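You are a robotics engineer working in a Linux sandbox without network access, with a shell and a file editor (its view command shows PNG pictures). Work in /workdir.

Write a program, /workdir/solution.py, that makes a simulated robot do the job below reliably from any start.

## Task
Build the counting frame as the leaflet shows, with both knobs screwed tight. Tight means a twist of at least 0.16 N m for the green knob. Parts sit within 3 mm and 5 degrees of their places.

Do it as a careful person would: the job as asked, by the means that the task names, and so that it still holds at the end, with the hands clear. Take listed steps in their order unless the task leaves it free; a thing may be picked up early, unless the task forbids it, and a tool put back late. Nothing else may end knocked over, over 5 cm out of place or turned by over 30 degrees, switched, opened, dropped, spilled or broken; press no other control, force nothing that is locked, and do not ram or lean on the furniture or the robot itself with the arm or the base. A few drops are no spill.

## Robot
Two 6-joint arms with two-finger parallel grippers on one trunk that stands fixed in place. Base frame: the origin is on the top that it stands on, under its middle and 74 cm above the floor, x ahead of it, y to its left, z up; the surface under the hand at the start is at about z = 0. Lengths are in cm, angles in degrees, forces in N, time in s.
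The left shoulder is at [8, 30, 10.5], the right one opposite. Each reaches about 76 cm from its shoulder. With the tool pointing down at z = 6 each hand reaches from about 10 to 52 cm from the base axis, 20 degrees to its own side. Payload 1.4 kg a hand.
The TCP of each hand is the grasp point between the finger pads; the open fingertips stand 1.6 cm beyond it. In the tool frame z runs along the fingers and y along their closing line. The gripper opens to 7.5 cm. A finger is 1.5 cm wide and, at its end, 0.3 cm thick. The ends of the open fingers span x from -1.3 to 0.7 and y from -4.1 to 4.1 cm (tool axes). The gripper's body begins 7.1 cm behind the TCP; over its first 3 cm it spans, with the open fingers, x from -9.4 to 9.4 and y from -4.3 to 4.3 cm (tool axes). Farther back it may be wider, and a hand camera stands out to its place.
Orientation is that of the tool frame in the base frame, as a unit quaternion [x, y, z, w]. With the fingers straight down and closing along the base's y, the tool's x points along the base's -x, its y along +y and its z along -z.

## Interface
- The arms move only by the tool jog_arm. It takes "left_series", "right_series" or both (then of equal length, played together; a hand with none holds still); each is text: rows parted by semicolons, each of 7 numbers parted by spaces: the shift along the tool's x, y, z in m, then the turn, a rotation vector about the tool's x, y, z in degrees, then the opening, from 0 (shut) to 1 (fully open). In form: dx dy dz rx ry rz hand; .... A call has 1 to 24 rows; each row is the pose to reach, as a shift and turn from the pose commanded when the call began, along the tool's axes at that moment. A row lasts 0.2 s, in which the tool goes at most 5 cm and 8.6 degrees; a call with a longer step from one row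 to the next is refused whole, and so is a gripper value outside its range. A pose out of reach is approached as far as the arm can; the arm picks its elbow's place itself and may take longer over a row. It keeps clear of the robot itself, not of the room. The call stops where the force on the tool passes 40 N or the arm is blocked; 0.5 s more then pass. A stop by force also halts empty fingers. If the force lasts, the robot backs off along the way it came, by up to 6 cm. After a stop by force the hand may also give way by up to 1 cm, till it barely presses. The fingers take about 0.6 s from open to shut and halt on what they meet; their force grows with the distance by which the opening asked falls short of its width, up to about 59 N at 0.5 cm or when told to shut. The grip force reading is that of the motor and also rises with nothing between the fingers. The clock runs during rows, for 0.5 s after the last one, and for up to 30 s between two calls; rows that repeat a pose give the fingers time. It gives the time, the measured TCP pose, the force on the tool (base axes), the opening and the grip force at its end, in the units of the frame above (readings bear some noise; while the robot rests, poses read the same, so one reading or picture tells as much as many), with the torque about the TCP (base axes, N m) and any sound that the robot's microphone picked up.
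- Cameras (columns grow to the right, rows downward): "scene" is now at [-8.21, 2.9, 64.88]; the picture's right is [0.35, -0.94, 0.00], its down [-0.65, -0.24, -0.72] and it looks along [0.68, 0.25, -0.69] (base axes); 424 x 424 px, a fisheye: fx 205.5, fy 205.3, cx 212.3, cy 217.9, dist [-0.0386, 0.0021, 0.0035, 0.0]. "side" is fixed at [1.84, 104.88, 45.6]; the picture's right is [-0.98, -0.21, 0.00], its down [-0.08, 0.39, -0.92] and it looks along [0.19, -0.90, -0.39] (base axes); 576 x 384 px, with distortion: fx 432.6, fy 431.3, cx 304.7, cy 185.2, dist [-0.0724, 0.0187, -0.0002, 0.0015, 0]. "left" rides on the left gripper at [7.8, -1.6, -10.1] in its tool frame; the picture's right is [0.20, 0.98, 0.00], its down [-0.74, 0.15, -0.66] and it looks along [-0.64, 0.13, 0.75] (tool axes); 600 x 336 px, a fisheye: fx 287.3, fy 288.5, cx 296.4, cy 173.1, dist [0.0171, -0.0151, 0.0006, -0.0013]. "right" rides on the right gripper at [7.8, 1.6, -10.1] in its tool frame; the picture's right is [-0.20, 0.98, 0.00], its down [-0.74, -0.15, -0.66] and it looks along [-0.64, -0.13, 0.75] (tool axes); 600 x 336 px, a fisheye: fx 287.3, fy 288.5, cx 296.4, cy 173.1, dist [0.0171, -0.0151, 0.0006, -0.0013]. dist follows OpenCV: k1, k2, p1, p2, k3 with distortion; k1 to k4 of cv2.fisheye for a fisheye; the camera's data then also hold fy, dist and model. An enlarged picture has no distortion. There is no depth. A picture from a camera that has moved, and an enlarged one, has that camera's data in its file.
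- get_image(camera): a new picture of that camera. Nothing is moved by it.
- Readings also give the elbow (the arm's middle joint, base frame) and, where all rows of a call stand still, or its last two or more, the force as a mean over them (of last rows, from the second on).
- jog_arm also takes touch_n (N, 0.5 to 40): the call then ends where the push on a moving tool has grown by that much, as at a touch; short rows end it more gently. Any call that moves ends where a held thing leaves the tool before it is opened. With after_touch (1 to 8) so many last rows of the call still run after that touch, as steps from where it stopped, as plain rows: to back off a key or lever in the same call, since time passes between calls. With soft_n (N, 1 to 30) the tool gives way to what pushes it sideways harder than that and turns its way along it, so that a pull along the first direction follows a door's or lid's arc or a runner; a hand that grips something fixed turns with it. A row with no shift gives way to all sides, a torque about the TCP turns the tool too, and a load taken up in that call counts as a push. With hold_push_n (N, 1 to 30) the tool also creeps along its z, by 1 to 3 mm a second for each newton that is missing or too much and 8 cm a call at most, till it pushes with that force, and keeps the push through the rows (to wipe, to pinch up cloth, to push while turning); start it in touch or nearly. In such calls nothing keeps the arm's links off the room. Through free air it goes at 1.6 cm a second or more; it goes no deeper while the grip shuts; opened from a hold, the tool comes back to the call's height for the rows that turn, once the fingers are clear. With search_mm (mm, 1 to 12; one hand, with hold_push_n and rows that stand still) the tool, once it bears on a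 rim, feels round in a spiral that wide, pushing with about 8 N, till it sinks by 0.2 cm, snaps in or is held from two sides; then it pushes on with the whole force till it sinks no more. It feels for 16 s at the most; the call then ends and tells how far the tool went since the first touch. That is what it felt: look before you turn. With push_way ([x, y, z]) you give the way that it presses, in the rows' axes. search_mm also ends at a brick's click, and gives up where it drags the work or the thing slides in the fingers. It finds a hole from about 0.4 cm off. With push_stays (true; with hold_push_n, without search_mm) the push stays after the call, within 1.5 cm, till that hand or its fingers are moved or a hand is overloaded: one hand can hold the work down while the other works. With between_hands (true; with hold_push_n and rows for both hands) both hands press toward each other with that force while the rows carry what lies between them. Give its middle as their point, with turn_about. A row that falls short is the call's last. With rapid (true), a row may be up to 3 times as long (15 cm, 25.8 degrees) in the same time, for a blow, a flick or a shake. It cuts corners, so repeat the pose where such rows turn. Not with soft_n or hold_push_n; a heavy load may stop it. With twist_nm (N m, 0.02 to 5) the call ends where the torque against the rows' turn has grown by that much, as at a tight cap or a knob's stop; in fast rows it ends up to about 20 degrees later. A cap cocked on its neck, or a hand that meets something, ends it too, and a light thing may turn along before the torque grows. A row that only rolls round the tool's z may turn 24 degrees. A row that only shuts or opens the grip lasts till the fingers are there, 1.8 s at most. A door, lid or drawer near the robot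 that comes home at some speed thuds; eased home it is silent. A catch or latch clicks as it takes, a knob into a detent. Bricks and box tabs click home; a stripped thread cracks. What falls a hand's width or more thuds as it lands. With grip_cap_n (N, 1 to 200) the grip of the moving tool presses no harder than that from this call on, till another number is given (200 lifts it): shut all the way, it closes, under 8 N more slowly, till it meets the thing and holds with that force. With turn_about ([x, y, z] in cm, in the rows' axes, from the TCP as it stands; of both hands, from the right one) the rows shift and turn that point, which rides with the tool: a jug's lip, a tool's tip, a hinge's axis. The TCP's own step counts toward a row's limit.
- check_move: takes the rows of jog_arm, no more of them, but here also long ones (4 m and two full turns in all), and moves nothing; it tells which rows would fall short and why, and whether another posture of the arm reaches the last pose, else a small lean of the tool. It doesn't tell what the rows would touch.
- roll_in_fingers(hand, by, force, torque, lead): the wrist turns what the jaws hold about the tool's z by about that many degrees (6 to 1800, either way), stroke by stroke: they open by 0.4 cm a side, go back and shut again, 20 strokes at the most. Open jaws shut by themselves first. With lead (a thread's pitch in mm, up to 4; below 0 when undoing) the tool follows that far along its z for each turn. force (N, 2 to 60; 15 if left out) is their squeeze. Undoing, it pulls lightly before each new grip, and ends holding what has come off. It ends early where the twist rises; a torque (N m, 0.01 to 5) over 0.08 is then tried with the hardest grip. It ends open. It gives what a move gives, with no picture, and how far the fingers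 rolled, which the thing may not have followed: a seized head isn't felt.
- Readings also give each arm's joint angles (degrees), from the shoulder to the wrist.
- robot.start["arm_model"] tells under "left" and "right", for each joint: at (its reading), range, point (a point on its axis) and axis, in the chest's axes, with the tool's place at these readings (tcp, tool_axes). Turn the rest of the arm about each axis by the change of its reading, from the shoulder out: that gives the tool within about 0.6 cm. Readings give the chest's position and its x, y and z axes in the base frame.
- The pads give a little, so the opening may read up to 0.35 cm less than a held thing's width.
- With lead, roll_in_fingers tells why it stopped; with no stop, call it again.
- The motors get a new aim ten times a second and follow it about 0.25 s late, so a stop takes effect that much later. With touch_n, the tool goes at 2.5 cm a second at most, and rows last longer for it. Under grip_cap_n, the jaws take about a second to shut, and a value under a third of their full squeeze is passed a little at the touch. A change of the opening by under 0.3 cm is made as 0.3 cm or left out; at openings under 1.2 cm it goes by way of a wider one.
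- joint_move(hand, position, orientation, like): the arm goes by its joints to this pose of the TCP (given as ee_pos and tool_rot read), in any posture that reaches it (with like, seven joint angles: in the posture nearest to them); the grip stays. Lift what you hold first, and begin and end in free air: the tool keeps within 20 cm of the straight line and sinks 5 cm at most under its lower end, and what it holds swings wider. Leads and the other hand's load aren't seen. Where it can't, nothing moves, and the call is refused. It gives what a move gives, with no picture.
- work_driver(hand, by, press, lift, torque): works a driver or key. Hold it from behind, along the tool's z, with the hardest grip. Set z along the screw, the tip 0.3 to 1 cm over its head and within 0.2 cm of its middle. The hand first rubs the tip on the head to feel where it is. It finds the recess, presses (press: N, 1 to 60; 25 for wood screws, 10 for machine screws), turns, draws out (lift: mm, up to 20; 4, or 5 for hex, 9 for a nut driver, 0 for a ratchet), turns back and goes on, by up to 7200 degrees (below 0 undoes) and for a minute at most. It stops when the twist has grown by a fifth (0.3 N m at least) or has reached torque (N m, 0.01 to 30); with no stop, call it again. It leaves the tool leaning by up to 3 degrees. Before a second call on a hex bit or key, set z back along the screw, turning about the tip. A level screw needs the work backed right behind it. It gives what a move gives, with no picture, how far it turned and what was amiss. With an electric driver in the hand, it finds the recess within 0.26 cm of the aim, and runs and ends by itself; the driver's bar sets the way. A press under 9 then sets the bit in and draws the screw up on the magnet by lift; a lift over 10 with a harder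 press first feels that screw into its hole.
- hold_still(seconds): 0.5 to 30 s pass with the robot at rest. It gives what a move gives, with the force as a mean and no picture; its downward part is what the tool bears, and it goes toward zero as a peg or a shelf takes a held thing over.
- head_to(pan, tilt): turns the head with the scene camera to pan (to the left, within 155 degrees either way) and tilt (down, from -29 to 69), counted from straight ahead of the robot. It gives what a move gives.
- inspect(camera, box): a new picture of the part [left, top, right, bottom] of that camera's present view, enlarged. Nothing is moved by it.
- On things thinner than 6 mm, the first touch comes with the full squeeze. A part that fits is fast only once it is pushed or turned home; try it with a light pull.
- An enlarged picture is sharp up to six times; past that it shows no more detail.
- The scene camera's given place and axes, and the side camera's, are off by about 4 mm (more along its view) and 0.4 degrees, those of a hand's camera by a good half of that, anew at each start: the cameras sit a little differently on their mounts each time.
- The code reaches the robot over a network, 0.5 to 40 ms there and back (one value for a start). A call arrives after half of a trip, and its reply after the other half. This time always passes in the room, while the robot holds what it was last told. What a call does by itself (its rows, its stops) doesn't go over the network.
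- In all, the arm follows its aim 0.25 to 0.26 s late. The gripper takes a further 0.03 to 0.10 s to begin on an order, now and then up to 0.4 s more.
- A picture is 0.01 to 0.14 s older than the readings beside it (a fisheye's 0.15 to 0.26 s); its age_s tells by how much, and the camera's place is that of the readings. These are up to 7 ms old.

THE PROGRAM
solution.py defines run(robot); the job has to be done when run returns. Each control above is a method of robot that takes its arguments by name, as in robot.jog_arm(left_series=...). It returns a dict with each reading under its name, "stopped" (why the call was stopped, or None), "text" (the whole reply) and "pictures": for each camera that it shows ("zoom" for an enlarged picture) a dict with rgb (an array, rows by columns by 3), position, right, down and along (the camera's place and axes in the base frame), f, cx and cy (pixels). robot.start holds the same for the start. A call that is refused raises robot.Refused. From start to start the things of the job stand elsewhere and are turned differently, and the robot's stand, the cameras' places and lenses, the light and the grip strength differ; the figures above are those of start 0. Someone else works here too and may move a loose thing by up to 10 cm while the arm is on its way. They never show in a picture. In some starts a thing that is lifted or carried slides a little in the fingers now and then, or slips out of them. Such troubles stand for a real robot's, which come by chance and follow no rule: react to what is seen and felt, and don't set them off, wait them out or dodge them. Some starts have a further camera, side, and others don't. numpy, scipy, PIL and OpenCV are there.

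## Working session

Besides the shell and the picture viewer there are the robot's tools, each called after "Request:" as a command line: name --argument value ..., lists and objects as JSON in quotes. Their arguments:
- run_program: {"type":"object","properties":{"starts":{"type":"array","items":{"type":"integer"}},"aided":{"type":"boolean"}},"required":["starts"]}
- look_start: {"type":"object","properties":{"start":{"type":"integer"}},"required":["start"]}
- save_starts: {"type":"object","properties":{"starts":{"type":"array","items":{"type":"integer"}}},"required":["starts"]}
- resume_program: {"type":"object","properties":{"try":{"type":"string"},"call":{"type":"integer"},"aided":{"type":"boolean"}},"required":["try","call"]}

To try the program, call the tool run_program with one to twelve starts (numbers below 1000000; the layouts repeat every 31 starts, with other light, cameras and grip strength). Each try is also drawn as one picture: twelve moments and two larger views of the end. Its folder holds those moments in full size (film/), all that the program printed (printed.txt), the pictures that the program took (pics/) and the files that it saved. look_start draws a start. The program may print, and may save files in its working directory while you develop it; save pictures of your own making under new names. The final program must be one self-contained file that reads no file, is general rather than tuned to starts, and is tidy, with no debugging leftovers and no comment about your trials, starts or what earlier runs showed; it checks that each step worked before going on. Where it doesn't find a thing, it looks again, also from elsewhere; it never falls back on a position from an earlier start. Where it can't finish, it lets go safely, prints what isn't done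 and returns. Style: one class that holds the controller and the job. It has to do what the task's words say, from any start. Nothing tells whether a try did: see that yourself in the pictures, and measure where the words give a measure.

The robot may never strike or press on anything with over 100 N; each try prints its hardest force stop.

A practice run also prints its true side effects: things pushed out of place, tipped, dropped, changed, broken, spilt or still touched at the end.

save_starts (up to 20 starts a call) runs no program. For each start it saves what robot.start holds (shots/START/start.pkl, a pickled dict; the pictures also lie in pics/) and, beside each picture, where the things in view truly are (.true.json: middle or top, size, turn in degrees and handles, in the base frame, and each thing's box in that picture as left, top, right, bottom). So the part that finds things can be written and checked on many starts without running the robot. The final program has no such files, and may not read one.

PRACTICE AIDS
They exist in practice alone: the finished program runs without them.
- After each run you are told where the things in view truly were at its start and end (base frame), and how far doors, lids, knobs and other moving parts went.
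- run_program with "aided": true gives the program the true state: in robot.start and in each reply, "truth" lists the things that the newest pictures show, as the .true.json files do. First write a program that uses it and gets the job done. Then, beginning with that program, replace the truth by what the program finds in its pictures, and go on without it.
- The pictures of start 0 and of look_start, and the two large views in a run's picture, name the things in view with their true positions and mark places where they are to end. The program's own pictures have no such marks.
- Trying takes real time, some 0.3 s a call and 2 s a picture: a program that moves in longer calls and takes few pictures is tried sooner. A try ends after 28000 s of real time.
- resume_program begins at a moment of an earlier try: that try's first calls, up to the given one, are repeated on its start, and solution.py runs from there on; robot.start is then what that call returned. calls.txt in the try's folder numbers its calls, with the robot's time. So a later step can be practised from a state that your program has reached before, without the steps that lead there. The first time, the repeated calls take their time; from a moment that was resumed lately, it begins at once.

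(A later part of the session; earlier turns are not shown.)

```bash
cd /workdir; cat src/c_motion.py src/e_plan.py
```

```text
    # ---- Motion --------------------------------------------------------------------------

    def read_pose(self, hand):
        return pose(self.reading[hand + '_ee_pos'], Rotation.from_quat(self.reading[hand + '_tool_rot']).as_matrix())

    def width(self, hand):
        return self.reading[hand + '_gripper_width']

    def take_reading(self, reply, moved=None):
        self.reading = reply
        for hand, arm in self.arms.items():
            # The TCP is read more finely than the joints, so it sets their last digit.
            coarse = np.array(reply[hand + '_joint angles'])[JOINTS]
            position = reply[hand + '_ee_pos']
            angles = self.motor_angles(hand, pose(position, self.motor_pose(hand, coarse)[:3, :3]), coarse)
            if hand == moved:
                # A joint that has moved has taken up its play anew.
                kept = 0.94 * np.exp(-np.abs(angles - arm['angles']) / 8)
                slot = self.slots[hand, 'play']
                self.cov[slot, :] *= kept[:, None]
                self.cov[:, slot] *= kept
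                self.cov[slot, slot] += PLAY ** 2 * (1 - kept ** 2)
                arm['play'] = arm['play'] * kept
            arm['angles'] = angles
            for kind, side in (('finger+', 0.5), ('finger-', -0.5)):
                self.things[f'{hand} {kind}']['pose'] = pose([0, side * self.width(hand), 0])

    def send(self, hand, commands, rest=1, **options):
        """Plays commanded tool poses as rows. Returns False if the robot cut the move short."""
        arm = self.arms[hand]
        poses, pace = [], 3 if options.get('rapid') else 1
        for goal in commands:
            last = poses[-1] if poses else arm['command']
            step = inverse(last) @ goal
            shift, vector = step[:3, 3], turn_vector(step[:3, :3])
            count = int(max(np.linalg.norm(shift) / 4.8, np.linalg.norm(vector) / 8.3) / pace) + 1
            poses += [last @ pose(shift * i / count, turn(vector * i / count)) for i in range(1, count + 1)]
        poses += [poses[-1]] * rest
        while poses:
            steps = inverse(arm['command']) @ np.array(poses[:24])
            vectors = turn_vector(steps[:, :3, :3])
            count = int(np.argmax(np.append(np.linalg.norm(vectors, axis=1) > 150, True)))
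            rows = np.column_stack([steps[:, :3, 3] / 100, vectors, np.full(len(steps), arm['opening'] / FULL_OPENING)])
            text = '; '.join(' '.join(f'{value:.6f}' for value in row) for row in rows[:count])
            reply = self.robot.jog_arm(**{hand + '_series': text}, **options)
            self.take_reading(reply, hand)
            done = not reply['stopped'] and 'out of reach' not in reply['text']
            if done:
                arm['command'], poses = poses[count - 1], poses[count:]
            else:
                arm['command'], arm['way'] = self.read_pose(hand), np.zeros(6)
            self.check_load(hand)
            if not done:
                return False
        return True

    def check_load(self, hand):
        name = self.arms[hand]['held']
        if name and self.width(hand) < 0.6 * HANDLING[self.things[name]['kind']]['width']:
            self.arms[hand].update(held=None, engaged=False)
            del self.things[name]
            raise Trouble(f'the {name} has slipped out of the {hand} hand')

    def friction(self, hand, angles, push=0):
        """By how much each joint trails its command, and how far it gives under the arm's weight and a downward push."""
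        links = self.chain(hand, angles)
        axes, points = self.joint_axes(hand, links)
        reach = ((points[2] + points[3]) / 2 - points[1]) @ np.cross(axes[1], UP)
        torques = -push * np.cross(axes, carry(links[5] @ self.arms[hand]['tool'], SEAT) - points)[:, 2] / 100
        return (np.array([0.41, 0.43 + 0.042 * abs(reach), 0.94, 0.93, 0.82, 0.76]),
                np.array([0, -0.01 * reach, -0.2, 0, -0.05, 0]) + self.arms[hand]['trim'] + np.degrees(torques / STIFFNESS))

    def follow(self, hand, path, ease=False, push=0, **options):
        """Moves through true joint angles, pushing down with a force; each command leads its joint by its lag."""
        arm = self.arms[hand]
        path = np.vstack([arm['angles'], np.reshape(path, (-1, 6)) - arm['bias'] - arm['play']])
        if ease:
            path = np.vstack([path[:-1], path[-2] + np.outer([0.5, 0.8, 0.95, 1], path[-1] - path[-2])])
        mark, commands = arm['angles'].copy(), []
        for angles in path[1:]:
            moved = np.abs(angles - mark) > 0.15
            arm['way'], mark = np.where(moved, np.sign(angles - mark), arm['way']), np.where(moved, angles, mark)
            lag, sag = self.friction(hand, angles, push)
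            commands.append(angles + sag + arm['way'] * lag)
        steps = np.diff(np.vstack([path, path[-1]]), axis=0)
        commands = np.vstack([commands + DELAY * (steps[:-1] + steps[1:]) / 2, commands[-1]])
        return self.send(hand, self.motor_pose(hand, commands), 0, **options)

    def levers(self, hand, point):
        """How far a point that the hand carries goes for a degree of each joint."""
        axes, points = self.joint_axes(hand, self.chain(hand, self.true_angles(hand)))
        return np.radians(np.cross(axes, point - points))

    def astray(self, hand, posture, points):
        """How far carried points are off the arc on which the shoulder takes them to a posture."""
        error = (posture - self.true_angles(hand)) * (1 - SHOULDER)
        return max(np.linalg.norm(np.cross(error @ levers, unit(levers[1])))
                   for levers in (self.levers(hand, point) for point in points))

    def settle(self, hand, posture, points, within):
        """Rocks all joints but the shoulder into a posture with a dying swing, which friction cannot hold up."""
        arm = self.arms[hand]
        levers = self.levers(hand, np.mean(points, axis=0))
        signs = np.array([1, 0, 1, -1, -np.sign(levers[0] @ levers[4]), 1])
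        swing = np.append(np.linspace(3.2, 0.9, 12) * (-1.0) ** np.arange(12), 0)
        for _ in range(4):
            if self.astray(hand, posture, points) < within and not arm['way'].any():
                break
            wanted = np.where(SHOULDER, arm['angles'], posture - arm['bias'] - arm['play'])
            lag, sag = self.friction(hand, wanted)
            arm['way'] = np.zeros(6)
            self.send(hand, self.motor_pose(hand, wanted + sag + np.outer(swing, signs * lag)), 0)
            arm['trim'] = np.clip(arm['trim'] + 0.6 * (wanted - arm['angles']) * (1 - SHOULDER), -0.5, 0.5)

    def nod(self, hand, angle):
        """Turns the shoulder alone to a true angle. Returns how far short of it the TCP has stopped, downward."""
        arm = self.arms[hand]
        command = self.motor_angles(hand, arm['command'], arm['angles'])
        change = angle - self.true_angles(hand)[1]
        lag, sag = self.friction(hand, arm['angles'])
        lever = np.linalg.norm(self.levers(hand, self.where(hand)[:3, 3])[1])
        commands = np.tile(command, (int(abs(change) * lever / 0.4) + 1, 1))
        commands[:, 1] = arm['angles'][1] + sag[1] + np.sign(change) * lag[1] + np.linspace(0, change, len(commands) + 1)[1:]
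        self.send(hand, self.motor_pose(hand, commands))
        return (angle - self.true_angles(hand)[1]) * lever

    def line(self, hand, goal, step):
        """True joint angles along the straight way from here to a tool pose."""
        start = self.where(hand)
        shift, vector = goal[:3, 3] - start[:3, 3], turn_vector(goal[:3, :3] @ start[:3, :3].T)
        count = int(max(np.linalg.norm(shift) / step, np.linalg.norm(vector) / (3 * step))) + 1
        part = np.arange(1, count + 1)[:, None] / count
        poses = pose(start[:3, 3] + part * shift, turn(part * vector) @ start[:3, :3])
        path, margins = self.solve(hand, poses, self.true_angles(hand))
        if margins.min() < -2.5:
            raise Trouble(f'the {hand} hand cannot reach {goal[:3, 3].round(1)}')
        return path

    def glide(self, hand, goal, step=0.8, **options):
        return self.follow(hand, self.line(hand, goal, step), **options)

    def set_opening(self, hand, opening, **options):
        self.arms[hand]['opening'] = opening
        self.send(hand, [self.arms[hand]['command']], 0, **options)

    # ---- Planning ------------------------------------------------------------------------

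    def arm_balls(self, hand, angles, opening=None, load=None):
        """Balls (x, y, z, radius) that cover the arm and the hand, the latter with its load (kind, pose in hand)."""
        arm = self.arms[hand]
        links = self.chain(hand, np.reshape(angles, (-1, 6)))
        joints = self.joint_axes(hand, links)[1]
        limbs = []
        for first, second, count, radius in ((0, 1, 2, 5.0), (1, 2, 8, 3.8), (2, 3, 8, 3.6), (3, 4, 3, 3.8)):
            part = np.linspace(0, 1, count)[:, None]
            centres = joints[:, first, None] * (1 - part) + joints[:, second, None] * part
            limbs.append(np.dstack([centres, np.full(centres.shape[:2], radius)]))
        half = (self.width(hand) if opening is None else opening) / 2
        lens = self.things[hand + ' eye']['pose']
        camera = carry(lens, [0, 0, -1.1])
        balls = [(*camera, 1.9)] + [(-4.4, 0, z, 3.3) for z in (-12, -15, -18)]
        balls += [(*(camera + part * ([-2, 0, -15] - camera)), 1.0) for part in (0.25, 0.45, 0.65)]
        balls += [(x, y, -8.6, 1.6) for x in (-7.8, -4.4, -1.0) for y in (-3.2, 0, 3.2)]
        for side in (-1, 1):
            balls += [(x, side * (half + r), z, r) for x, z, r in (
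                (0.25, 1.4, 0.2), (-0.45, 1.4, 0.2), (0.3, 0.4, 0.25), (-1.2, 0.4, 0.25), (0.35, -0.8, 0.35),
                (-0.9, -0.8, 0.35), (-2.1, -0.8, 0.35), (0.2, -2.3, 0.6), (-1.5, -2.3, 0.6), (-3.1, -2.3, 0.6),
                (0, -4.2, 1.0), (-2.1, -4.2, 1.0), (-4.2, -4.2, 1.0), (-0.2, -6.3, 1.3), (-3, -6.3, 1.3),
                (-5.8, -6.3, 1.3), (-8.4, -6.9, 1.2))]
        if load is not None:
            kind, grip = load
            if kind == 'rod':
                balls += [(*carry(grip, [0, 0, z]), 0.5) for z in np.linspace(0.5, ROD_LENGTH - 0.5, 13)]
            elif kind == 'rail':
                balls += [(*carry(grip, [x, y, 0.85]), 0.9) for x in np.linspace(-11, 11, 15) for y in (-0.8, 0.8)]
            else:
                balls.append((*grip[:3, 3], 1.45))
        balls = np.array(balls)
        centres = carry(links[:, 5] @ arm['tool'], balls[:, :3])
        return np.hstack(limbs), np.dstack([centres, np.broadcast_to(balls[:, 3], centres.shape[:2])])

    def load(self, hand):
        thing = self.things.get(self.arms[hand]['held'])
        return thing and (thing['kind'], thing['pose'])

    @staticmethod
    def distance(frame, part, points):
        """How far points lie outside the box round a solid."""
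        beyond = np.abs(carry(inverse(frame), points) - part['middle']) - part['half']
        return np.linalg.norm(np.maximum(beyond, 0), axis=-1) + np.minimum(beyond.max(-1), 0)

    def clearance(self, hand, angles, opening=None, load=None, ignore=(), alone=False):
        """For each posture, the least gap to the table, the things on it and the robot itself."""
        def gap(first, second):
            distance = np.linalg.norm(first[:, :, None, :3] - second[:, None, :, :3], axis=3)
            return (distance - first[:, :, None, 3] - second[:, None, :, 3]).min((1, 2))

        limbs, tool = self.arm_balls(hand, angles, opening, load)
        balls = np.hstack([limbs[:, 3:], tool])
        bulk = np.hstack([limbs[:, 3:], tool[:, :16], tool[:, 16::3]])
        gaps = [gap(bulk, MAST[None]) - 1, gap(bulk[:, limbs.shape[1] - 3:], limbs[:, :9]) - 1]
        if 'table' not in ignore:
            gaps.append((balls[..., 2] - balls[..., 3]).min(1))
        other = HANDS[hand == 'left']
        other_limbs, other_tool = self.arm_balls(other, self.true_angles(other), load=self.load(other))
        gaps.append(gap(bulk, other_limbs[:, :2] if alone else np.hstack([other_limbs, other_tool[:, ::2]])) - 1.5)
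        for name, frame, part in self.placed_solids():
            if name not in ignore and self.things[name]['parent'] not in HANDS:
                gaps.append((self.distance(frame, part, balls[..., :3]) - balls[..., 3]).min(1))
        return np.min(gaps, axis=0)

    def subdivide(self, hand, corners, step):
        """Postures along straight joint moves, so that no part of the hand goes much over a step between two."""
        path = []
        for first, second in zip(corners, corners[1:]):
            ends = self.tool_pose(hand, np.linspace(first, second, 5))
            shift = np.linalg.norm(np.diff(ends[:, :3, 3], axis=0), axis=1).sum()
            angle = np.linalg.norm(turn_vector(ends[1:, :3, :3] @ ends[:-1, :3, :3].transpose(0, 2, 1)), axis=1).sum()
            count = int(max(shift, angle / 2.2, np.abs(second - first).max() / 3) / step) + 1
            path.append(np.linspace(first, second, count + 1)[1:])
        return np.vstack(path)

    def route(self, hand, goal):
        """Corners of a clear way, in joint space, from here to a posture."""
        arm, load, start = self.arms[hand], self.load(hand), self.true_angles(hand)
        ends = np.array([start, goal])
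        needs = np.minimum(self.clearance(hand, ends, load=load) - 0.15, 1.5)
        end_points = self.tool_pose(hand, ends)[:, :3, 3]

        def clear(first, second):
            for step in (5.0, 1.2):
                path = self.subdivide(hand, [first, second], step)
                away = np.linalg.norm(self.tool_pose(hand, path)[:, None, :3, 3] - end_points, axis=2)
                need = np.minimum((needs + 0.15 * np.maximum(away - 1, 0)).min(1), 1.5)
                if np.any(self.clearance(hand, path, load=load) < need):
                    return False
            return True

        if clear(start, goal):
            return [start, goal]
        # Otherwise the hand rises at both ends, and further corners are drawn at random.
        nodes, lifts = [start, goal], (3, 6, 10, 14, 18)
        for end, frame in zip(ends, self.tool_pose(hand, ends)):
            raised = pose(frame[:3, 3] + np.outer(lifts, UP), frame[:3, :3])
            nodes += list(np.clip(self.solve(hand, raised, end)[0], arm['low'] + arm['bias'], arm['high'] + arm['bias']))
        nodes, known = np.array(nodes), {}
        for attempt in range(8):
            if attempt:
                part = self.random.random((25, 1))
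                extra = start + part * (goal - start) + [0, -12, -12, -5, 0, 0]
                extra += self.random.normal(size=(25, 6)) * (8 + 3 * attempt) * [1, 1, 1, 1, 0.5, 0.7]
                nodes = np.vstack([nodes, np.clip(extra, arm['low'] + arm['bias'], arm['high'] + arm['bias'])])
            usable = np.append([True, True], self.clearance(hand, nodes[2:], load=load) > max(needs.min(), 0.3))
            lengths = np.linalg.norm((nodes[:, None] - nodes) * [1, 1, 1, 0.7, 0.5, 0.3], axis=2) + 5
            lengths[~usable] = lengths[:, ~usable] = np.inf
            for _ in range(60):
                for (first, second), free in known.items():
                    if not free:
                        lengths[first, second] = lengths[second, first] = np.inf
                before = shortest_path(lengths, indices=1, return_predecessors=True)[1]
                if before[0] < 0:
                    break
                order = [0]
                while order[-1] != 1:
                    order.append(before[order[-1]])
                for leg in zip(order, order[1:]):
                    if leg not in known:
                        known[leg] = clear(*nodes[list(leg)])
                    if not known[leg]:
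                        break
                else:
                    return list(nodes[order])
        raise Trouble(f'no clear way for the {hand} hand')

    def travel(self, hand, goal):
        """Takes the hand, clear of everything, to a tool pose or a posture."""
        if np.ndim(goal) == 2:
            angles, margins = self.solve(hand, goal)
            if margins[0] < -2.5:
                raise Trouble(f'the {hand} hand cannot reach {goal[:3, 3].round(1)}')
            goal = angles[0]
        for _ in range(3):
            path = self.subdivide(hand, self.route(hand, goal), 2.0 if self.arms[hand]['held'] else 2.8)
            if self.follow(hand, path, ease=True):
                return
        raise Trouble(f'the {hand} hand was stopped on its way')
```

```bash
cd /workdir; cat src/d_vision.py
```

```text
    # ---- Pictures ------------------------------------------------------------------------

    def make_view(self, eye, picture):
        rgb = picture['rgb'].astype(np.float32)
        axes = np.array([picture['right'], picture['down'], picture['along']]).T
        red, green, blue = np.log(cv2.GaussianBlur(rgb, (0, 0), 0.8) + 12).transpose(2, 0, 1)
        greenness, warmth = 2 * green - red - blue, red - blue
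        if eye in self.lenses:
            tint = self.lenses[eye]['tint']
        else:
            grey = (np.abs(greenness) < 0.12) & (warmth < 0.08) & (warmth > -0.3) & (green > 3.9)
            tint = float(np.median(greenness[grey])) if grey.sum() > 500 else 0.0
        return dict(eye=eye, rgb=rgb, sharp=cv2.GaussianBlur(rgb, (0, 0), 0.7), soft=cv2.GaussianBlur(rgb, (0, 0), 3.5),
                    given=pose(picture['position'], turn(turn_vector(axes))),
                    focal=np.array([picture['f'], picture.get('fy', picture['f'])]),
                    centre=np.array([picture['cx'], picture['cy']]), size=np.array(rgb.shape[1::-1]),
                    fisheye=picture['dist'] if picture.get('model') == 'fisheye' else None,
                    tint=tint, greenness=greenness - tint, warmth=warmth, level=green, paints={})

    def picture(self, eye, points=None):
        """A new view from a camera: all of it, or enlarged round some points."""
        if points is None:
            picture = self.robot.get_image(camera=eye)['pictures'][eye]
        else:
            lens = self.lenses[eye]
            pixels = self.project(lens, self.where(eye + ' eye'), np.reshape(points, (-1, 3)))
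            pixels = np.clip(pixels, 0, lens['size'])
            half = np.clip(np.ptp(pixels, axis=0).max() / 2 + 10, lens['size'].max() / 12, lens['size'].min() / 2 - 1)
            middle = np.clip((pixels.min(0) + pixels.max(0)) / 2, half, lens['size'] - half)
            box = [int(value) for value in np.concatenate([middle - half, middle + half])]
            picture = self.robot.inspect(camera=eye, box=box)['pictures']['zoom']
        view = self.make_view(eye, picture)
        if eye == 'scene':
            self.head = view['given']
        else:
            arm = self.arms[eye]
            arm['angles'] = self.motor_angles(eye, view['given'] @ inverse(arm['mount']), arm['angles'])
        return view

    def turn_head(self, point):
        offset = np.asarray(point) - self.head[:3, 3]
        pan, tilt = heading(offset), np.degrees(np.arctan2(-offset[2], np.hypot(*offset[:2])))
        if unit(offset) @ self.head[:3, 2] < np.cos(np.radians(12)):
            self.take_reading(self.robot.head_to(pan=float(pan), tilt=float(min(tilt, 68))))
            self.take_reading(self.robot.hold_still(seconds=0.5))
            self.picture('scene')
            self.loosen('scene eye', [0.02, 0.02, 0.02, 0.03, 0.03, 0.03])

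    def head_view(self, points):
        self.turn_head((np.min(points, axis=0) + np.max(points, axis=0)) / 2)
        return self.picture('scene', points)

    @staticmethod
    def project(lens, camera, points):
        local = (points - camera[:3, 3]) @ camera[:3, :3]
        if lens['fisheye'] is None:
            return lens['centre'] + lens['focal'] * local[..., :2] / np.maximum(local[..., 2:], 1e-3)
        radius = np.linalg.norm(local[..., :2], axis=-1, keepdims=True) + 1e-9
        angle = np.arctan2(radius, local[..., 2:])
        bent = angle * np.polyval(np.append(lens['fisheye'][::-1], 1), np.minimum(angle ** 2, 2))
        return lens['centre'] + lens['focal'] * local[..., :2] / radius * bent

    @staticmethod
    def sample(image, pixels):
        grid = pixels.reshape(-1, pixels.shape[-2], 2).astype(np.float32)
        values = cv2.remap(image, grid, None, cv2.INTER_LINEAR, borderMode=cv2.BORDER_REPLICATE)
        return values.reshape(pixels.shape[:-1] + image.shape[2:])

    @staticmethod
    def paint_map(view, paint):
        """How well each pixel's colour fits a paint, from 0 to 1."""
        if paint not in view['paints']:
            def rise(values, low, high):
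                return np.clip((values - low) / (high - low), 0, 1)
            green, warm, level = view['greenness'], view['warmth'], view['level']
            view['paints'][paint] = {
                'wood': lambda: rise(green, 0.0, 0.07) * rise(green, 0.45, 0.3) * rise(warm, 0.08, 0.2),
                'red': lambda: rise(green, -0.2, -0.4) * rise(warm, 0.15, 0.4),
                'yellow': lambda: rise(green, 0.2, 0.4) * rise(warm, 0.3, 0.6),
                'blue': lambda: rise(warm, -0.3, -0.55),
                'green': lambda: rise(green, 0.2, 0.45) * rise(warm, 0.35, 0.15),
                'dark': lambda: rise(np.abs(green), 0.25, 0.12) * rise(warm, 0.3, 0.15) * rise(level, 5.1, 4.8),
                'steel': lambda: rise(np.abs(green), 0.25, 0.12) * rise(warm, 0.2, 0.05),
                'hole': lambda: rise(cv2.blur(level, (45, 45)) - level, 0.1, 0.4),
                'white': lambda: rise(np.abs(green), 0.12, 0.06) * rise(warm, 0.2, 0.1) * rise(level, 4.6, 4.85),
            }[paint]().astype(np.float32)
        return view['paints'][paint]

    # ---- Tracking by outlines ------------------------------------------------------------

    def placed_solids(self):
        frames = {name: self.where(name) for name in self.things}
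        return [(name, frames[name], part) for name, thing in self.things.items() for part in SHAPES[thing['kind']]]

    @staticmethod
    def hidden(eye, points, solids, owners):
        """Which points lie behind one of the solids, other than the one that they belong to."""
        result = np.zeros(len(points), bool)
        rays = points - eye
        lengths = np.linalg.norm(rays, axis=1)
        for index, (_, frame, part) in enumerate(solids):
            if part['paint'] == 'hole':
                continue
            middle = carry(frame, part['middle']) - eye
            near = np.linalg.norm(np.cross(rays, middle), axis=1) < (np.linalg.norm(part['half']) + 0.2) * lengths
            near = np.flatnonzero(near & ~result & (owners != index))
            planes = part['planes']
            room = 0.06 - planes[:, :3] @ carry(inverse(frame), eye) - planes[:, 3]
            slopes = rays[near] @ frame[:3, :3] @ planes[:, :3].T + 1e-9
            enter = np.where(slopes < 0, room / slopes, 0).max(1)
            leave = np.where(slopes > 0, room / slopes, 9).min(1)
            result[near] = (enter < leave) & (enter < 1)
        return result

    def outline(self, view, names, spacing=5):
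        """Points on the visible outlines of things, with their outward directions and their owners."""
        camera = self.where(view['eye'] + ' eye')
        eye = camera[:3, 3]
        solids = self.placed_solids()
        found = [np.zeros((0, 7))]
        for index, (name, frame, part) in enumerate(solids):
            if name not in names or part['paint'] is None:
                continue
            corners = carry(frame, part['points'])
            rays = unit(corners - eye)
            ahead = unit(rays.mean(0))
            if (rays @ ahead).min() < 0.1 or (rays @ camera[:3, 2]).max() < 0.3:
                continue
            across = unit(np.cross(ahead, [0.31, 0.53, 0.79]))
            flat = rays @ np.array([across, np.cross(ahead, across)]).T / (rays @ ahead)[:, None]
            ring = cv2.convexHull((1000 * flat).astype(np.float32), returnPoints=False)[:, 0]
            after = np.roll(ring, -1)
            run = np.append(0, np.cumsum(np.linalg.norm(rays[after] - rays[ring], axis=1))) * view['focal'][0]
            count = int(np.clip(run[-1] / spacing, 12, 1500))
            at = np.interp((np.arange(count) + 0.5) * run[-1] / count, run, np.arange(len(run)))
            side = at.astype(int)
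            first, second = corners[ring[side]], corners[after[side]]
            weight = (at - side) / np.linalg.norm(second - eye, axis=1)
            weight /= weight + (1 - at + side) / np.linalg.norm(first - eye, axis=1)
            outward = unit(np.cross(first - eye, second - eye))
            outward *= -np.sign(outward @ ahead)[:, None]
            found.append(np.column_stack([first + weight[:, None] * (second - first), outward, np.full(count, index)]))
        found = np.vstack(found)
        pixels = self.project(view, camera, found[:, :3])
        found = found[np.all((pixels > 4) & (pixels < view['size'] - 5), axis=1)
                      & (unit(found[:, :3] - eye) @ camera[:3, 2] > 0.45)]
        owners = found[:, 6].astype(int)
        edge = dict(points=found[:, :3], outward=found[:, 3:6], owners=owners,
                    names=np.array([name for name, _, _ in solids])[owners],
                    paints=np.array([str(part['paint']) for _, _, part in solids])[owners])
        nearer = 0.5 * (edge['paints'] == 'hole')[:, None] * unit(eye - edge['points'])
        seen = ~self.hidden(eye, edge['points'] + nearer, solids, owners)
        return {key: values[seen] for key, values in edge.items()}

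    def linearise(self, view, edge):
        """The outline's pixels, their outward normals, and how the filter's errors would move them."""
        camera, points = self.where(view['eye'] + ' eye'), edge['points']
        pixels = self.project(view, camera, points)
        slopes = np.stack([(self.project(view, camera, points + 1e-4 * axis) - pixels) * 1e4 for axis in np.eye(3)], 2)
        along = unit((slopes @ np.cross(edge['outward'], points - camera[:3, 3])[..., None])[..., 0])
        normals = np.column_stack([-along[:, 1], along[:, 0]])
        normals *= np.sign(np.einsum('ni,nij,nj->n', normals, slopes, edge['outward']))[:, None]
        by_twist = np.concatenate([slopes, np.cross(points[:, None], slopes)], 2)
        flow = np.zeros((len(points), 2, len(self.cov)))
        own = self.sway(view['eye'] + ' eye')
        for name in set(edge['names']):
            flow[edge['names'] == name] = by_twist[edge['names'] == name] @ (self.sway(name) - own)
        return pixels, normals, flow

    def paint_at(self, view, paints, pixels):
        """The fit of each outline point's paint at its row of pixels."""
        values = np.zeros(pixels.shape[:-1], np.float32)
        for paint in set(paints):
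            values[paints == paint] = self.sample(self.paint_map(view, paint), pixels[paints == paint])
        return values

    def search(self, view, names, root):
        """Tries out many likely errors and returns those under which the outlines fit the colours best."""
        edge = self.outline(view, names)
        if len(edge['points']) < 8:
            return np.zeros(len(root))
        chosen = self.random.permutation(len(edge['points']))[:350]
        edge = {key: values[chosen] for key, values in edge.items()}
        pixels, normals, flow = self.linearise(view, edge)
        _, sizes, modes = np.linalg.svd(flow.reshape(-1, len(root)) @ root, full_matrices=False)
        sizes = sizes / np.sqrt(len(pixels))
        modes = root @ modes[:min(8, np.sum(sizes > 1.2))].T
        count = modes.shape[1]
        if not count:
            return np.zeros(len(root))
        moves = (flow @ modes).astype(np.float32)
        best, spread = np.zeros((1, count)), 1.4 * (sizes[:count] / sizes[0]) ** 0.5
        for scale in (1, 0.5, 0.25, 0.12, 0.06):
            tries = best[self.random.integers(len(best), size=700)]
            tries = np.vstack([best, tries + self.random.normal(size=tries.shape) * scale * spread])
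            shifted = pixels[:, None] + (moves @ tries.T.astype(np.float32)).transpose(0, 2, 1)
            step = max(2.5, 0.25 * scale * sizes[0]) * normals[:, None]
            fit = self.paint_at(view, edge['paints'], shifted - step) - self.paint_at(view, edge['paints'], shifted + step)
            score = 60 * fit.mean(0) - 0.5 * np.sum(tries ** 2, axis=1)
            best, spread = tries[np.argsort(-score)[:12]], 1.4 * (sizes[0] / sizes[:count]) ** 0.5
        return modes @ best[0]

    def find_edges(self, view, edge, pixels, normals, reach, size):
        """Along each normal, the offset of the likeliest edge and how far it can be trusted."""
        offsets = np.arange(-np.ceil(reach) - 1, np.ceil(reach) + 1.1, 0.5)

        def line(shift):
            return pixels[:, None] + (offsets + shift)[..., None] * normals[:, None]

        along = 1.5 * np.column_stack([-normals[:, 1], normals[:, 0]])[:, None]
        sharp, soft = (sum(self.sample(image, line(0.5) + side * along) - self.sample(image, line(-0.5) + side * along)
                           for side in (-1, 0, 1)) / 3 for image in (view['sharp'], view['soft']))
        change = sharp - soft
        change = 2.5 * change - 1.5 * change.mean(2, keepdims=True)
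        strength = 1.35 * np.linalg.norm(change, axis=2) / (self.sample(view['soft'], line(0)).mean((1, 2))[:, None] + 20)
        strength *= np.sum(sharp * (sharp - soft), axis=2) > 0
        # Lacquer mirrors the room at its rim and shows its colour only farther in.
        rim = np.where(np.isin(edge['paints'], LACQUERS), 0.2 * size, 0)[:, None]
        inside = np.max([self.paint_at(view, edge['paints'], line(-depth)) for depth in (2, 2 + rim / 2, 3 + rim)], axis=0)
        paint = (inside * (1 - 0.6 * self.paint_at(view, edge['paints'], line(3))))[:, 1:-1]
        before, peak, after = strength[:, :-2], strength[:, 1:-1], strength[:, 2:]
        trust = (peak >= before) * (peak > after) * peak ** 2 / (peak ** 2 + 0.07 ** 2) * paint
        offsets = offsets[1:-1]
        pick = np.arange(len(pixels)), np.argmax(trust * peak ** 0.3 * np.exp(-(offsets / reach) ** 2), axis=1)
        bend = np.minimum(before[pick] - 2 * peak[pick] + after[pick], -1e-6)
        return offsets[pick[1]] + np.clip(0.25 * (before[pick] - after[pick]) / bend, -0.5, 0.5), trust[pick]

    def track(self, view, names=None):
        """Updates the filter from the outlines in a view. Returns the share of each outline that was found."""
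        if names is None:
            names = [name for name in self.things if name in self.slots]
        values, vectors = np.linalg.eigh(self.cov)
        root = (vectors * np.sqrt(np.abs(values)))[:, values > 1e-7]
        total = self.search(view, names, root)
        self.correct(total)
        support, count = {}, root.shape[1]
        for reach in (10, 7, 5, 3.5, 2.5, 2.5):
            edge = self.outline(view, names)
            if len(edge['points']) < 8:
                break
            pixels, normals, flow = self.linearise(view, edge)
            rates = np.einsum('ni,nij->nj', normals, flow)
            eye = self.where(view['eye'] + ' eye')[:3, 3]
            size = view['focal'][0] / np.linalg.norm(edge['points'] - eye, axis=1)       # pixels to the cm
            reach *= max(1, np.median(size) / 35)
            offsets, trust = self.find_edges(view, edge, pixels, normals, reach, size)
            offsets += rates @ total
            # In any one view, each solid may look a little too large or small, and a little shifted.
            quirks = np.column_stack([np.hypot(0.35, 0.015 * size), normals * np.hypot(0.15, 0.015 * size)[:, None]])
            owned = edge['owners'][:, None] == np.unique(edge['owners'])
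            design = np.hstack([rates @ root, (owned[:, :, None] * quirks[:, None]).reshape(len(pixels), -1)])
            misfit = offsets - rates @ total
            for _ in range(3):
                weights = trust / (1 + (misfit / (0.45 * reach)) ** 2) ** 2
                weighted = design.T * (weights / (0.7 ** 2 + (0.03 * size) ** 2))
                information = weighted @ design + np.eye(len(weighted))
                solution = np.linalg.solve(information, weighted @ offsets)
                misfit = offsets - design @ solution
            self.correct(root @ solution[:count] - total)
            total = root @ solution[:count]
            self.cov = root @ np.linalg.inv(information)[:count, :count] @ root.T
            support = {str(name): (float(weights[edge['names'] == name].mean()), int(np.sum(edge['names'] == name)))
                       for name in set(edge['names'])}
        return support

    def confirm(self, view, doubts):
        """Tracks a view and makes sure that it shows some things; each may have moved by about its spread in doubts.

        Returns those of which it shows too little to tell.
        """
        before, best = self.snapshot(), (-1, None, None)
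        for moved in [None, *doubts]:
            self.restore(before)
            if moved:
                self.loosen(moved, doubts[moved])
            support = self.track(view)
            support = {name: support.get(name, (0, 0)) for name in doubts}
            score = sum(self.belief(*found) for found in support.values()) + 0.08 * (moved is None)
            if score > best[0]:
                best = (score, support, self.snapshot())
        _, support, after = best
        lost = [name for name in doubts if self.belief(*support[name]) < 0.23]
        self.restore(before if lost else after)
        if lost:
            raise Trouble(f'the {lost[0]} is not where it was')
        return [name for name in doubts if support[name][1] < 20]

    @staticmethod
    def belief(share, count):
        """The share of an outline that was found, drawn toward a middling one where few points are in view."""
        return (share * count + 0.4 * 8) / (count + 8)

    def watch(self, hand, doubts):
        """Confirms some things with a hand's camera, and the base with the head's if the hand sees little of it."""
        if 'base' in doubts:
            self.loosen('base', CREEP)
        if 'base' in self.confirm(self.picture(hand), doubts):
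            self.confirm(self.head_view(self.corners('base')), {'base': doubts['base']})

    def corners(self, name):
        return carry(self.where(name), np.vstack([part['points'] for part in SHAPES[self.things[name]['kind']]]))
```

```bash
cd /workdir; cat src/f_handle.py src/g_survey.py
```

```text
    # ---- Choosing grips ------------------------------------------------------------------

    def rate(self, hand, poses, opening, ignore):
        """The cost of each row of tool poses, by reach, room and ease. Infinite where it cannot be done."""
        shoulder = self.arms[hand]['points'][0]
        offset = poses[:, 0, :3, 3] - shoulder
        roll = (heading(poses[:, 0, :3, 1]) - 90 - heading(offset) + 180) % 360 - 180
        costs = np.where((np.abs(roll) < 125) & (np.linalg.norm(offset, axis=1) < 70), (roll / 70) ** 2, np.inf)
        margins, gaps = np.full(len(poses), 99.0), np.full(len(poses), 99.0)
        for column in range(poses.shape[1]):
            open_ = np.flatnonzero(np.isfinite(costs))
            if not len(open_):
                return costs
            angles, margin = self.solve(hand, poses[open_, column])
            margins[open_] = np.minimum(margins[open_], margin)
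            gaps[open_] = np.minimum(gaps[open_], self.clearance(hand, angles, opening, None, ignore, alone=True))
            costs[(margins < 0) | (gaps < 0.1)] = np.inf
        return costs + 2 * np.exp(-np.maximum(margins, 0) / 4) + 4 * np.exp(-np.maximum(gaps, 0) / 0.5)

    def holds(self, hand, kind, frame, grips, name=None):
        """For each grip, the best tool pose that holds a part at a pose and lifts it from there, and its cost."""
        tools = frame @ upright([0, 0, 0], np.array(HANDLING[kind]['spins'], float)) @ grips[:, None]
        rows = np.stack([tools, pose(LIFT * UP) @ tools, tools @ pose([0, 0, -3])], 2)
        costs = self.rate(hand, rows.reshape(-1, 3, 4, 4), HANDLING[kind]['opening'], (name, 'table', 'tray'))
        costs = costs.reshape(tools.shape[:2])
        return tools[np.arange(len(tools)), costs.argmin(1)], costs.min(1)

    def options(self, kind, frame, name=None):
        """The tool poses and the costs of holding a part at a pose, by hand and grip."""
        tools, costs = zip(*(self.holds(hand, kind, frame, HANDLING[kind]['grips'], name) for hand in HANDS))
        return np.array(tools), np.array(costs)

    @staticmethod
    def cheapest(kind, costs):
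        """The hand and the grip that cost least, as an index, and that cost. Upright and central grips are liked."""
        grips = HANDLING[kind]['grips']
        tilts = np.degrees(np.arccos(-grips[:, 2, 2]))
        costs = costs + ((tilts - 14) / 25) ** 2 + 0.2 * np.abs(carry(grips, SEAT)[:, 0])
        index = np.unravel_index(costs.argmin(), costs.shape)
        return index, costs[index]

    def arc(self, hand, point, grip, name=None):
        """The longest clockwise run of azimuths through which a hand can turn a knob at a point."""
        azimuths = heading(point - self.arms[hand]['points'][0]) + np.arange(108, -109, -6)
        tools = upright(point, azimuths) @ grip
        rows = np.stack([tools, pose(1.8 * UP) @ tools], 1)
        free = np.flatnonzero(np.isfinite(self.rate(hand, rows, HANDLING['knob']['opening'], (name,))))
        return azimuths[max(np.split(free, np.flatnonzero(np.diff(free) > 1) + 1), key=len)]

    def arc_costs(self, point, name=None):
        """The costs of turning a knob at a point, by hand and grip."""
        sizes = np.array([[len(self.arc(hand, point, grip, name)) if grip[2, 2] > -0.95 and grip[0, 2] > 0 else 0
                           for grip in HANDLING['knob']['grips']] for hand in HANDS])
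        return np.where(sizes > 10, (20 / np.maximum(sizes, 1)) ** 2 - 0.5, np.inf)

    def room(self, name, frames):
        """How far a thing's footprint would be from all else on the table, at each of some poses."""
        part = SHAPES[self.things[name]['kind']][0]
        spans = [np.linspace(-half, half, int(half) + 2) for half in part['half'][:2]]
        points = carry(frames, lattice(*spans, [0])) * [1, 1, 0] + 0.2 * UP
        return np.min([self.distance(frame, solid_, points).min(1) for other, frame, solid_ in self.placed_solids()
                       if other != name and self.things[other]['parent'] is None], axis=0)

    def free_spots(self, name):
        """Poses on the bare table for a part, those handiest for both arms first."""
        kind = self.things[name]['kind']
        places = lattice(np.arange(12, 46, 3), np.arange(-39, 40, 3), [-SHAPES[kind][0]['points'][:, 2].min()])
        yaws = np.arange(0.0, 180, 20) if kind == 'rail' else np.zeros(1)
        spots = upright(np.repeat(places, len(yaws), 0), np.tile(yaws, len(places)))
        radii = np.array([np.linalg.norm(spots[:, :2, 3] - self.arms[hand]['points'][0, :2], axis=1) for hand in HANDS])
        gaps = self.room(name, spots)
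        order = np.argsort(np.hypot(*(radii - 30)) - 2 * np.minimum(gaps, 5) + 4 * self.random.random(len(spots)))
        return spots[order[gaps[order] > 1.5]]

    # ---- Handling ------------------------------------------------------------------------

    def park(self, hand):
        posture = WAITING if self.arms[hand]['held'] else PARKED
        if np.abs(self.true_angles(hand) - posture).max() > 10:
            self.travel(hand, posture)

    def look(self, hand, points=None):
        """Updates the filter from a hand's camera and then, enlarged round some points, from it and the head's."""
        self.track(self.picture(hand))
        if points is not None:
            self.track(self.picture(hand, points))
            self.track(self.head_view(points))

    def poise(self, hand, aim, height, spots, within):
        """Lines the hand up at a height over a tool pose, so that the shoulder alone will lower it there.

        The pose is asked of aim after each look; spots are the points of the tool's frame that must be in line.
        Returns the shoulder's angle at that pose and the TCP's way for a degree of it.
        """
        for looks in range(5):
            posture = self.line(hand, aim(), 5)[-1]
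            points = carry(self.where(hand), spots)
            lever = np.linalg.norm(self.levers(hand, self.where(hand)[:3, 3])[1])
            raised = posture - SHOULDER * height / lever
            if looks == 4 or looks and self.astray(hand, posture, points) < 1.5 * within:
                return posture[1], lever
            if not looks or np.abs(raised - self.true_angles(hand)).max() > 0.8:
                self.follow(hand, self.subdivide(hand, [self.true_angles(hand), raised], 0.8))
            self.settle(hand, posture, carry(self.where(hand), spots), within)
            self.look(hand, (carry(aim(), spots)[:, None] + [[3, 3, 3], [-3, -3, -3]]).reshape(-1, 3))

    def arrive(self, hand, goal):
        """Takes the open hand the last short way to a tool pose."""
        self.glide(hand, goal, 0.6)
        posture, seat = self.line(hand, goal, 5)[-1], [carry(goal, SEAT)]
        if self.astray(hand, posture, seat) > 0.18:
            self.settle(hand, posture, seat, 0.12)
        if abs(posture[1] - self.true_angles(hand)[1]) * np.linalg.norm(self.levers(hand, seat[0])[1]) > 0.18:
            self.nod(hand, posture[1])

    def approach(self, hand, name, tool):
        """Sets the open fingers round a thing, with the tool at a pose that follows the thing's estimate."""
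        kind = self.things[name]['kind']
        self.park(HANDS[hand == 'left'])
        self.arms[hand]['opening'] = HANDLING[kind]['opening']
        spot = carry(inverse(self.where(name)) @ tool, SEAT)
        doubts = {'base' if self.things[name]['parent'] == 'base' else name: NUDGE}

        def aim(back):
            return pose(carry(self.where(name), spot), tool[:3, :3]) @ pose(-SEAT - back * UP)

        self.travel(hand, aim(4.5))
        self.watch(hand, doubts)
        self.glide(hand, aim(2))
        self.watch(hand, doubts)
        self.arrive(hand, aim(0))

    def shut(self, hand, name):
        width = HANDLING[self.things[name]['kind']]['width']
        self.set_opening(hand, 0)
        if abs(self.width(hand) - width) > 0.15 + 0.1 * width:
            raise Trouble(f'the {hand} hand has not got hold of the {name}')

    def take(self, hand, name, tool):
        """Grips a part with the tool at a pose, and lifts it."""
        self.approach(hand, name, tool)
        self.look(hand)
        self.shut(hand, name)
        self.arms[hand]['held'] = name
        self.attach(name, hand)
        # The fingers centre what they shut on.
        seat = self.where(hand) @ pose(SEAT)
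        spot = carry(inverse(self.where(name)), seat[:3, 3]) * UP
        self.loosen(name, [0.05, 0.5, 0.1, 2, 1, 2], seat)
        offsets = {'rod': ([0, 0, 0], [0, 0, -10]), 'rail': ([-10, 0, 0], [10, 0, 0], [0, 0, -5])}
        for offset in offsets.get(self.things[name]['kind'], ([0, 0, 0],)):
            self.pin(name, spot + offset, hand, [0, 0, 0], [FREE, 0.05 + 0.01 * np.linalg.norm(offset), FREE])
        self.glide(hand, pose(LIFT * UP) @ self.where(hand), 0.6)
        self.watch(hand, {name: SLIDE})

    def tool_for(self, hand, goal, plan):
        """The tool pose that gives the held part a pose; the part may turn about its z to suit the planned tool pose."""
        kind, local = self.load(hand)
        spin = heading(plan[:3, 1]) - heading((goal @ inverse(local))[:3, 1])
        return goal @ upright([0, 0, 0], 180 * round(spin / 180) if kind == 'rail' else spin) @ inverse(local)

    def best_put(self, hand, goal):
        """The best tool pose for giving the held part a pose, or None."""
        kind, local = self.load(hand)
        tools, costs = self.holds(hand, kind, goal, inverse(local)[None])
        return tools[0] if np.isfinite(costs[0]) else None

    def release(self, hand, parent):
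        name = self.arms[hand]['held']
        self.attach(name, parent)
        self.arms[hand].update(held=None, engaged=False)
        self.set_opening(hand, HANDLING[self.things[name]['kind']]['opening'])

    def back_off(self, hand):
        self.glide(hand, self.where(hand) @ pose([0, 0, -3]))

    def set_down(self, hand, spots):
        """Stands the held part on the first of some spots that the hand can reach."""
        name = self.arms[hand]['held']
        for spot in spots[:60]:
            plan = self.best_put(hand, spot)
            if plan is not None:
                break
        else:
            raise Trouble(f'there is no place to set the {name} down')
        self.travel(hand, pose(LIFT * UP) @ plan)
        self.watch(hand, {name: SLIDE})
        self.glide(hand, self.tool_for(hand, pose(-0.1 * UP) @ spot, plan), 0.4)
        self.release(hand, None)
        frame = self.where(name)
        self.put(name, self.things[name]['kind'], upright([*frame[:2, 3], spot[2, 3]], heading(frame[:3, 0])),
                 [0.3, 0.3, 0.03, 0, 0, 1])
        self.back_off(hand)
        self.look(hand)

    def fetch(self, names, put_costs):
        """Gets one of some like parts into a hand with a grip that suits its place. Returns that hand.

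        The costs at the place are given by hand and grip. If no hand can do it all, the part goes by way of the table.
        """
        if not names:
            raise Trouble('a part is missing')
        for name in names:
            if self.things[name]['parent'] in HANDS:
                return self.things[name]['parent']
        kind = self.things[names[0]]['kind']
        takes = [self.options(kind, self.where(name), name) for name in names]
        choices = [self.cheapest(kind, costs + put_costs) for _, costs in takes]
        i = np.argmin([cost for _, cost in choices])
        index, cost = choices[i]
        if np.isfinite(cost):
            self.take(HANDS[index[0]], names[i], takes[i][0][index])
            return HANDS[index[0]]
        i = np.argmin([costs.min() for _, costs in takes])
        if kind != 'rod' and np.isfinite(put_costs.min() + takes[i][1].min()):
            for spot in self.free_spots(names[i])[:60]:
                between = self.options(kind, spot, names[i])[1]
                index, cost = self.cheapest(kind, takes[i][1] + between)
                if np.isfinite(cost) and self.cheapest(kind, between + put_costs)[1] < put_costs.min() + 3:
                    self.take(HANDS[index[0]], names[i], takes[i][0][index])
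                    self.set_down(HANDS[index[0]], [spot])
                    return self.fetch([names[i]], put_costs)
        raise Trouble(f'no hand can bring the {names[i]} to its place')

    def enter(self, hand, goal, plan, spots, press):
        """Sets the held part onto or into its mate, which it first touches at the pose that goal gives.

        From there press takes over, with what poise has returned, and tells whether the part has gone in.
        """
        name = self.arms[hand]['held']
        if plan is None:
            self.set_down(hand, self.free_spots(name))
            raise Trouble(f'the {hand} hand cannot bring the {name} to its place')
        offset = np.zeros(3)

        def aim():
            return pose(offset) @ self.tool_for(hand, goal(), plan)

        self.park(HANDS[hand == 'left'])
        self.travel(hand, pose(1.8 * UP) @ aim())
        self.watch(hand, {name: SLIDE, 'base': NUDGE})
        # The hand's camera judges distance least well, so further tries lie nearer to it and farther from it.
        toward_camera = unit((self.where(hand + ' eye') - self.where(hand))[:3, 3] * [1, 1, 0])
        for shift in (0, 0, 0.2, -0.2):
            offset = shift * toward_camera
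            lowering = self.poise(hand, aim, 0.9, carry(self.things[name]['pose'], spots), 0.06)
            self.arms[hand]['engaged'] = True
            if press(*lowering):
                return
            self.glide(hand, pose(1.2 * UP) @ self.where(hand), 0.4)
            self.arms[hand]['engaged'] = False
            self.watch(hand, {name: SLIDE, 'base': NUDGE})
        raise Trouble(f'the {name} does not go in')

    def slide_in(self, hand, goal, plan, spots):
        self.enter(hand, goal, plan, spots, lambda angle, lever: self.nod(hand, angle + 1.0 / lever) < 0.6)

    # ---- Finding the things --------------------------------------------------------------

    def chart(self, views):
        """Pieces views from one place together into a plan of the table's plane, with a map for each paint."""
        camera = self.where(views[0]['eye'] + ' eye')
        xs, ys = np.meshgrid(np.arange(-12, 80, CHART_STEP), np.arange(-78, 86, CHART_STEP))
        points = np.dstack([xs, ys, np.zeros_like(xs)])
        ahead = unit(points - camera[:3, 3]) @ camera[:3, 2] > 0.45
        paints = {pattern['paint']: np.zeros(xs.shape, np.float32) for pattern in PATTERNS.values()}
        for view in sorted(views, key=lambda view: view['focal'][0]):
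            pixels = self.project(view, camera, points)
            seen = ahead & np.all((pixels > 1) & (pixels < view['size'] - 2), axis=2)
            for paint, image in paints.items():
                image[seen] = self.sample(self.paint_map(view, paint), pixels)[seen]
        return dict(eye=camera[:3, 3], corner=points[0, 0, :2], paints=paints, screened=np.zeros(xs.shape, np.float32))

    @staticmethod
    def on_chart(chart, points):
        """The pixels of a chart at which points appear."""
        eye = chart['eye']
        scale = eye[2] / np.maximum(eye[2] - points[:, 2:], 1)
        return (eye[:2] + scale * (points[:, :2] - eye[:2]) - chart['corner']) / CHART_STEP

    def blank_out(self, chart, name):
        """Marks what a thing covers on a chart as neither here nor there.

        Things may reach up in front of the leaflet, so it only rules out the places that it screens.
        """
        for part in SHAPES[self.things[name]['kind']]:
            grown = part['middle'] + (part['points'] - part['middle']) * (1 + 0.3 / part['half'])
            hull = cv2.convexHull(self.on_chart(chart, carry(self.where(name), grown)).round().astype(np.int32))
            covered = cv2.fillConvexPoly(np.zeros(chart['paints']['wood'].shape, np.uint8), hull, 1) > 0
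            if name == 'leaflet':
                chart['screened'][covered] = 1
            else:
                for image in chart['paints'].values():
                    image[covered] = np.minimum(image[covered], 0.2)

    def match(self, chart, pattern):
        """The pose on the table at which a pattern fits a chart best, and how well it fits, up to 1."""
        corner, step, size = np.array([-4.0, -60.0, 0]), 0.4, (160, 325)

        def total(image, points, weights):
            origins = self.on_chart(chart, points)
            scales = self.on_chart(chart, points + [step, 0, 0])[:, 0] - origins[:, 0]
            return sum(weight * cv2.warpAffine(image, np.array([[k, 0, u], [0, k, v]]), size,
                                               flags=cv2.INTER_LINEAR | cv2.WARP_INVERSE_MAP)
                       for weight, k, (u, v) in zip(np.float32(weights), scales, origins))

        best, screened = (-1.0, None), total(chart['screened'], corner[None] + UP, [1])
        for yaw in pattern['yaws']:
            points = carry(upright(corner, yaw), pattern['points'])
            score = total(chart['paints'][pattern['paint']], points, pattern['weights']) - screened
            _, _, _, cell = cv2.minMaxLoc(cv2.GaussianBlur(score, (0, 0), 0.7))
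            if score[cell[::-1]] > best[0]:
                best = (float(score[cell[::-1]]), upright(corner + step * np.append(cell, 0), yaw) @ pattern['rest'])
        return best

    def wanting(self):
        """The kinds of which some have not been found."""
        return [kind for kind, count in STOCK.items() if len(self.named(kind)) < count or kind in self.adrift]

    def find_things(self, views):
        """Enters in the filter those of the wanting things that some views from one place show."""
        chart = self.chart(views)
        for name, thing in self.things.items():
            if thing['kind'] in STOCK and not {name, thing['parent']} & self.adrift:
                self.blank_out(chart, name)
        for kind in self.wanting():
            while kind in self.wanting():
                fit, frame = self.match(chart, PATTERNS[kind])
                if fit < PATTERNS[kind]['least']:
                    break
                name = kind if STOCK[kind] == 1 else next(
                    name for name in (f'{kind} {i + 1}' for i in range(STOCK[kind])) if name not in self.things)
                if name in self.things and frame[:3, 0] @ self.where(name)[:3, 0] < 0:
                    frame = frame @ upright([0, 0, 0], 180)
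                self.put(name, kind, frame, PATTERNS[kind]['spread'])
                self.adrift.discard(name)
                for covering in [name] + (self.fitted() if name == 'base' else []):
                    self.blank_out(chart, covering)
        for view in views:
            self.track(view)

    def survey(self):
        """With the arms out of the way, finds anew all that stands on the table; with a part in hand, just the base."""
        for hand in HANDS:
            self.park(hand)
        for name in self.named(*HANDLING):
            if name != 'base' and self.things[name]['parent'] is None and not self.carrying():
                del self.things[name]
        self.adrift = {'base'} & set(self.things)
        self.turn_head([35, 5, 0])
        tiles = [lattice([x - 15, x + 15], [y - 21, y + 21], [0]) for x in (17, 43) for y in (-35, 5, 45)]
        self.find_things([self.picture('scene')] + [self.picture('scene', tile) for tile in tiles])
        self.place_stands()
        for swing, hand in product((0, -40, 35), [hand for hand in HANDS if not self.arms[hand]['held']]):
            if set(self.wanting()) <= {'leaflet'}:
                break
            self.travel(hand, np.array([swing, 0, 62, 84, 90, 0.0]))
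            self.look(hand)
            self.find_things([self.picture(hand)])
            self.place_stands()
            self.park(hand)
        if 'base' in self.wanting():
            raise Trouble('the base was not found')
        if not self.fitted():
            self.read_digits()

    def place_stands(self):
        """Puts the rods' holder and the beads' tray under their parts, unless they stand there already."""
        for stand, kinds in (('holder', ['rod']), ('tray', COLOURS)):
            points = np.array([self.where(name)[:3, 3] for name in self.named(*kinds) if not self.things[name]['parent']])
            if len(points) == sum(STOCK[kind] for kind in kinds):
                middle, sides, yaw = cv2.minAreaRect(points[:, :2].astype(np.float32))
                self.things[stand] = dict(kind=stand, parent=None, pose=upright([*middle, 0], yaw + 90 * (sides[0] < sides[1])))

    def read_digits(self):
        """Turns the base's frame so that the digits are on its -y side."""
        view = self.picture('scene', carry(self.where('base'), lattice([-12, 12], [-4, 4], [0, PLATE_TOP])))
        self.track(view)
        camera, solids, inks = self.where('scene eye'), self.placed_solids(), []
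        for side in (-1, 1):
            patches = [lattice(x + np.linspace(-0.6, 0.6, 9), side * np.linspace(2.1, 3.3, 9), [PLATE_TOP + 0.1]) for _, _, x in ROWS]
            points = carry(self.where('base'), np.vstack(patches))
            points = points[~self.hidden(camera[:3, 3], points + 0.2 * UP, solids, -1)]
            levels = self.sample(view['level'], self.project(view, camera, points)[None])
            inks.append(np.percentile(levels, 75) - np.percentile(levels, 8))
        if inks[1] > inks[0]:
            half_turn = upright([0, 0, 0], 180)
            self.things['base']['pose'] = self.things['base']['pose'] @ half_turn
            signs = np.ones(len(self.cov))
            signs[self.slots['base']] = [-1, -1, 1, -1, -1, 1]
            self.cov = self.cov * np.outer(signs, signs)
```

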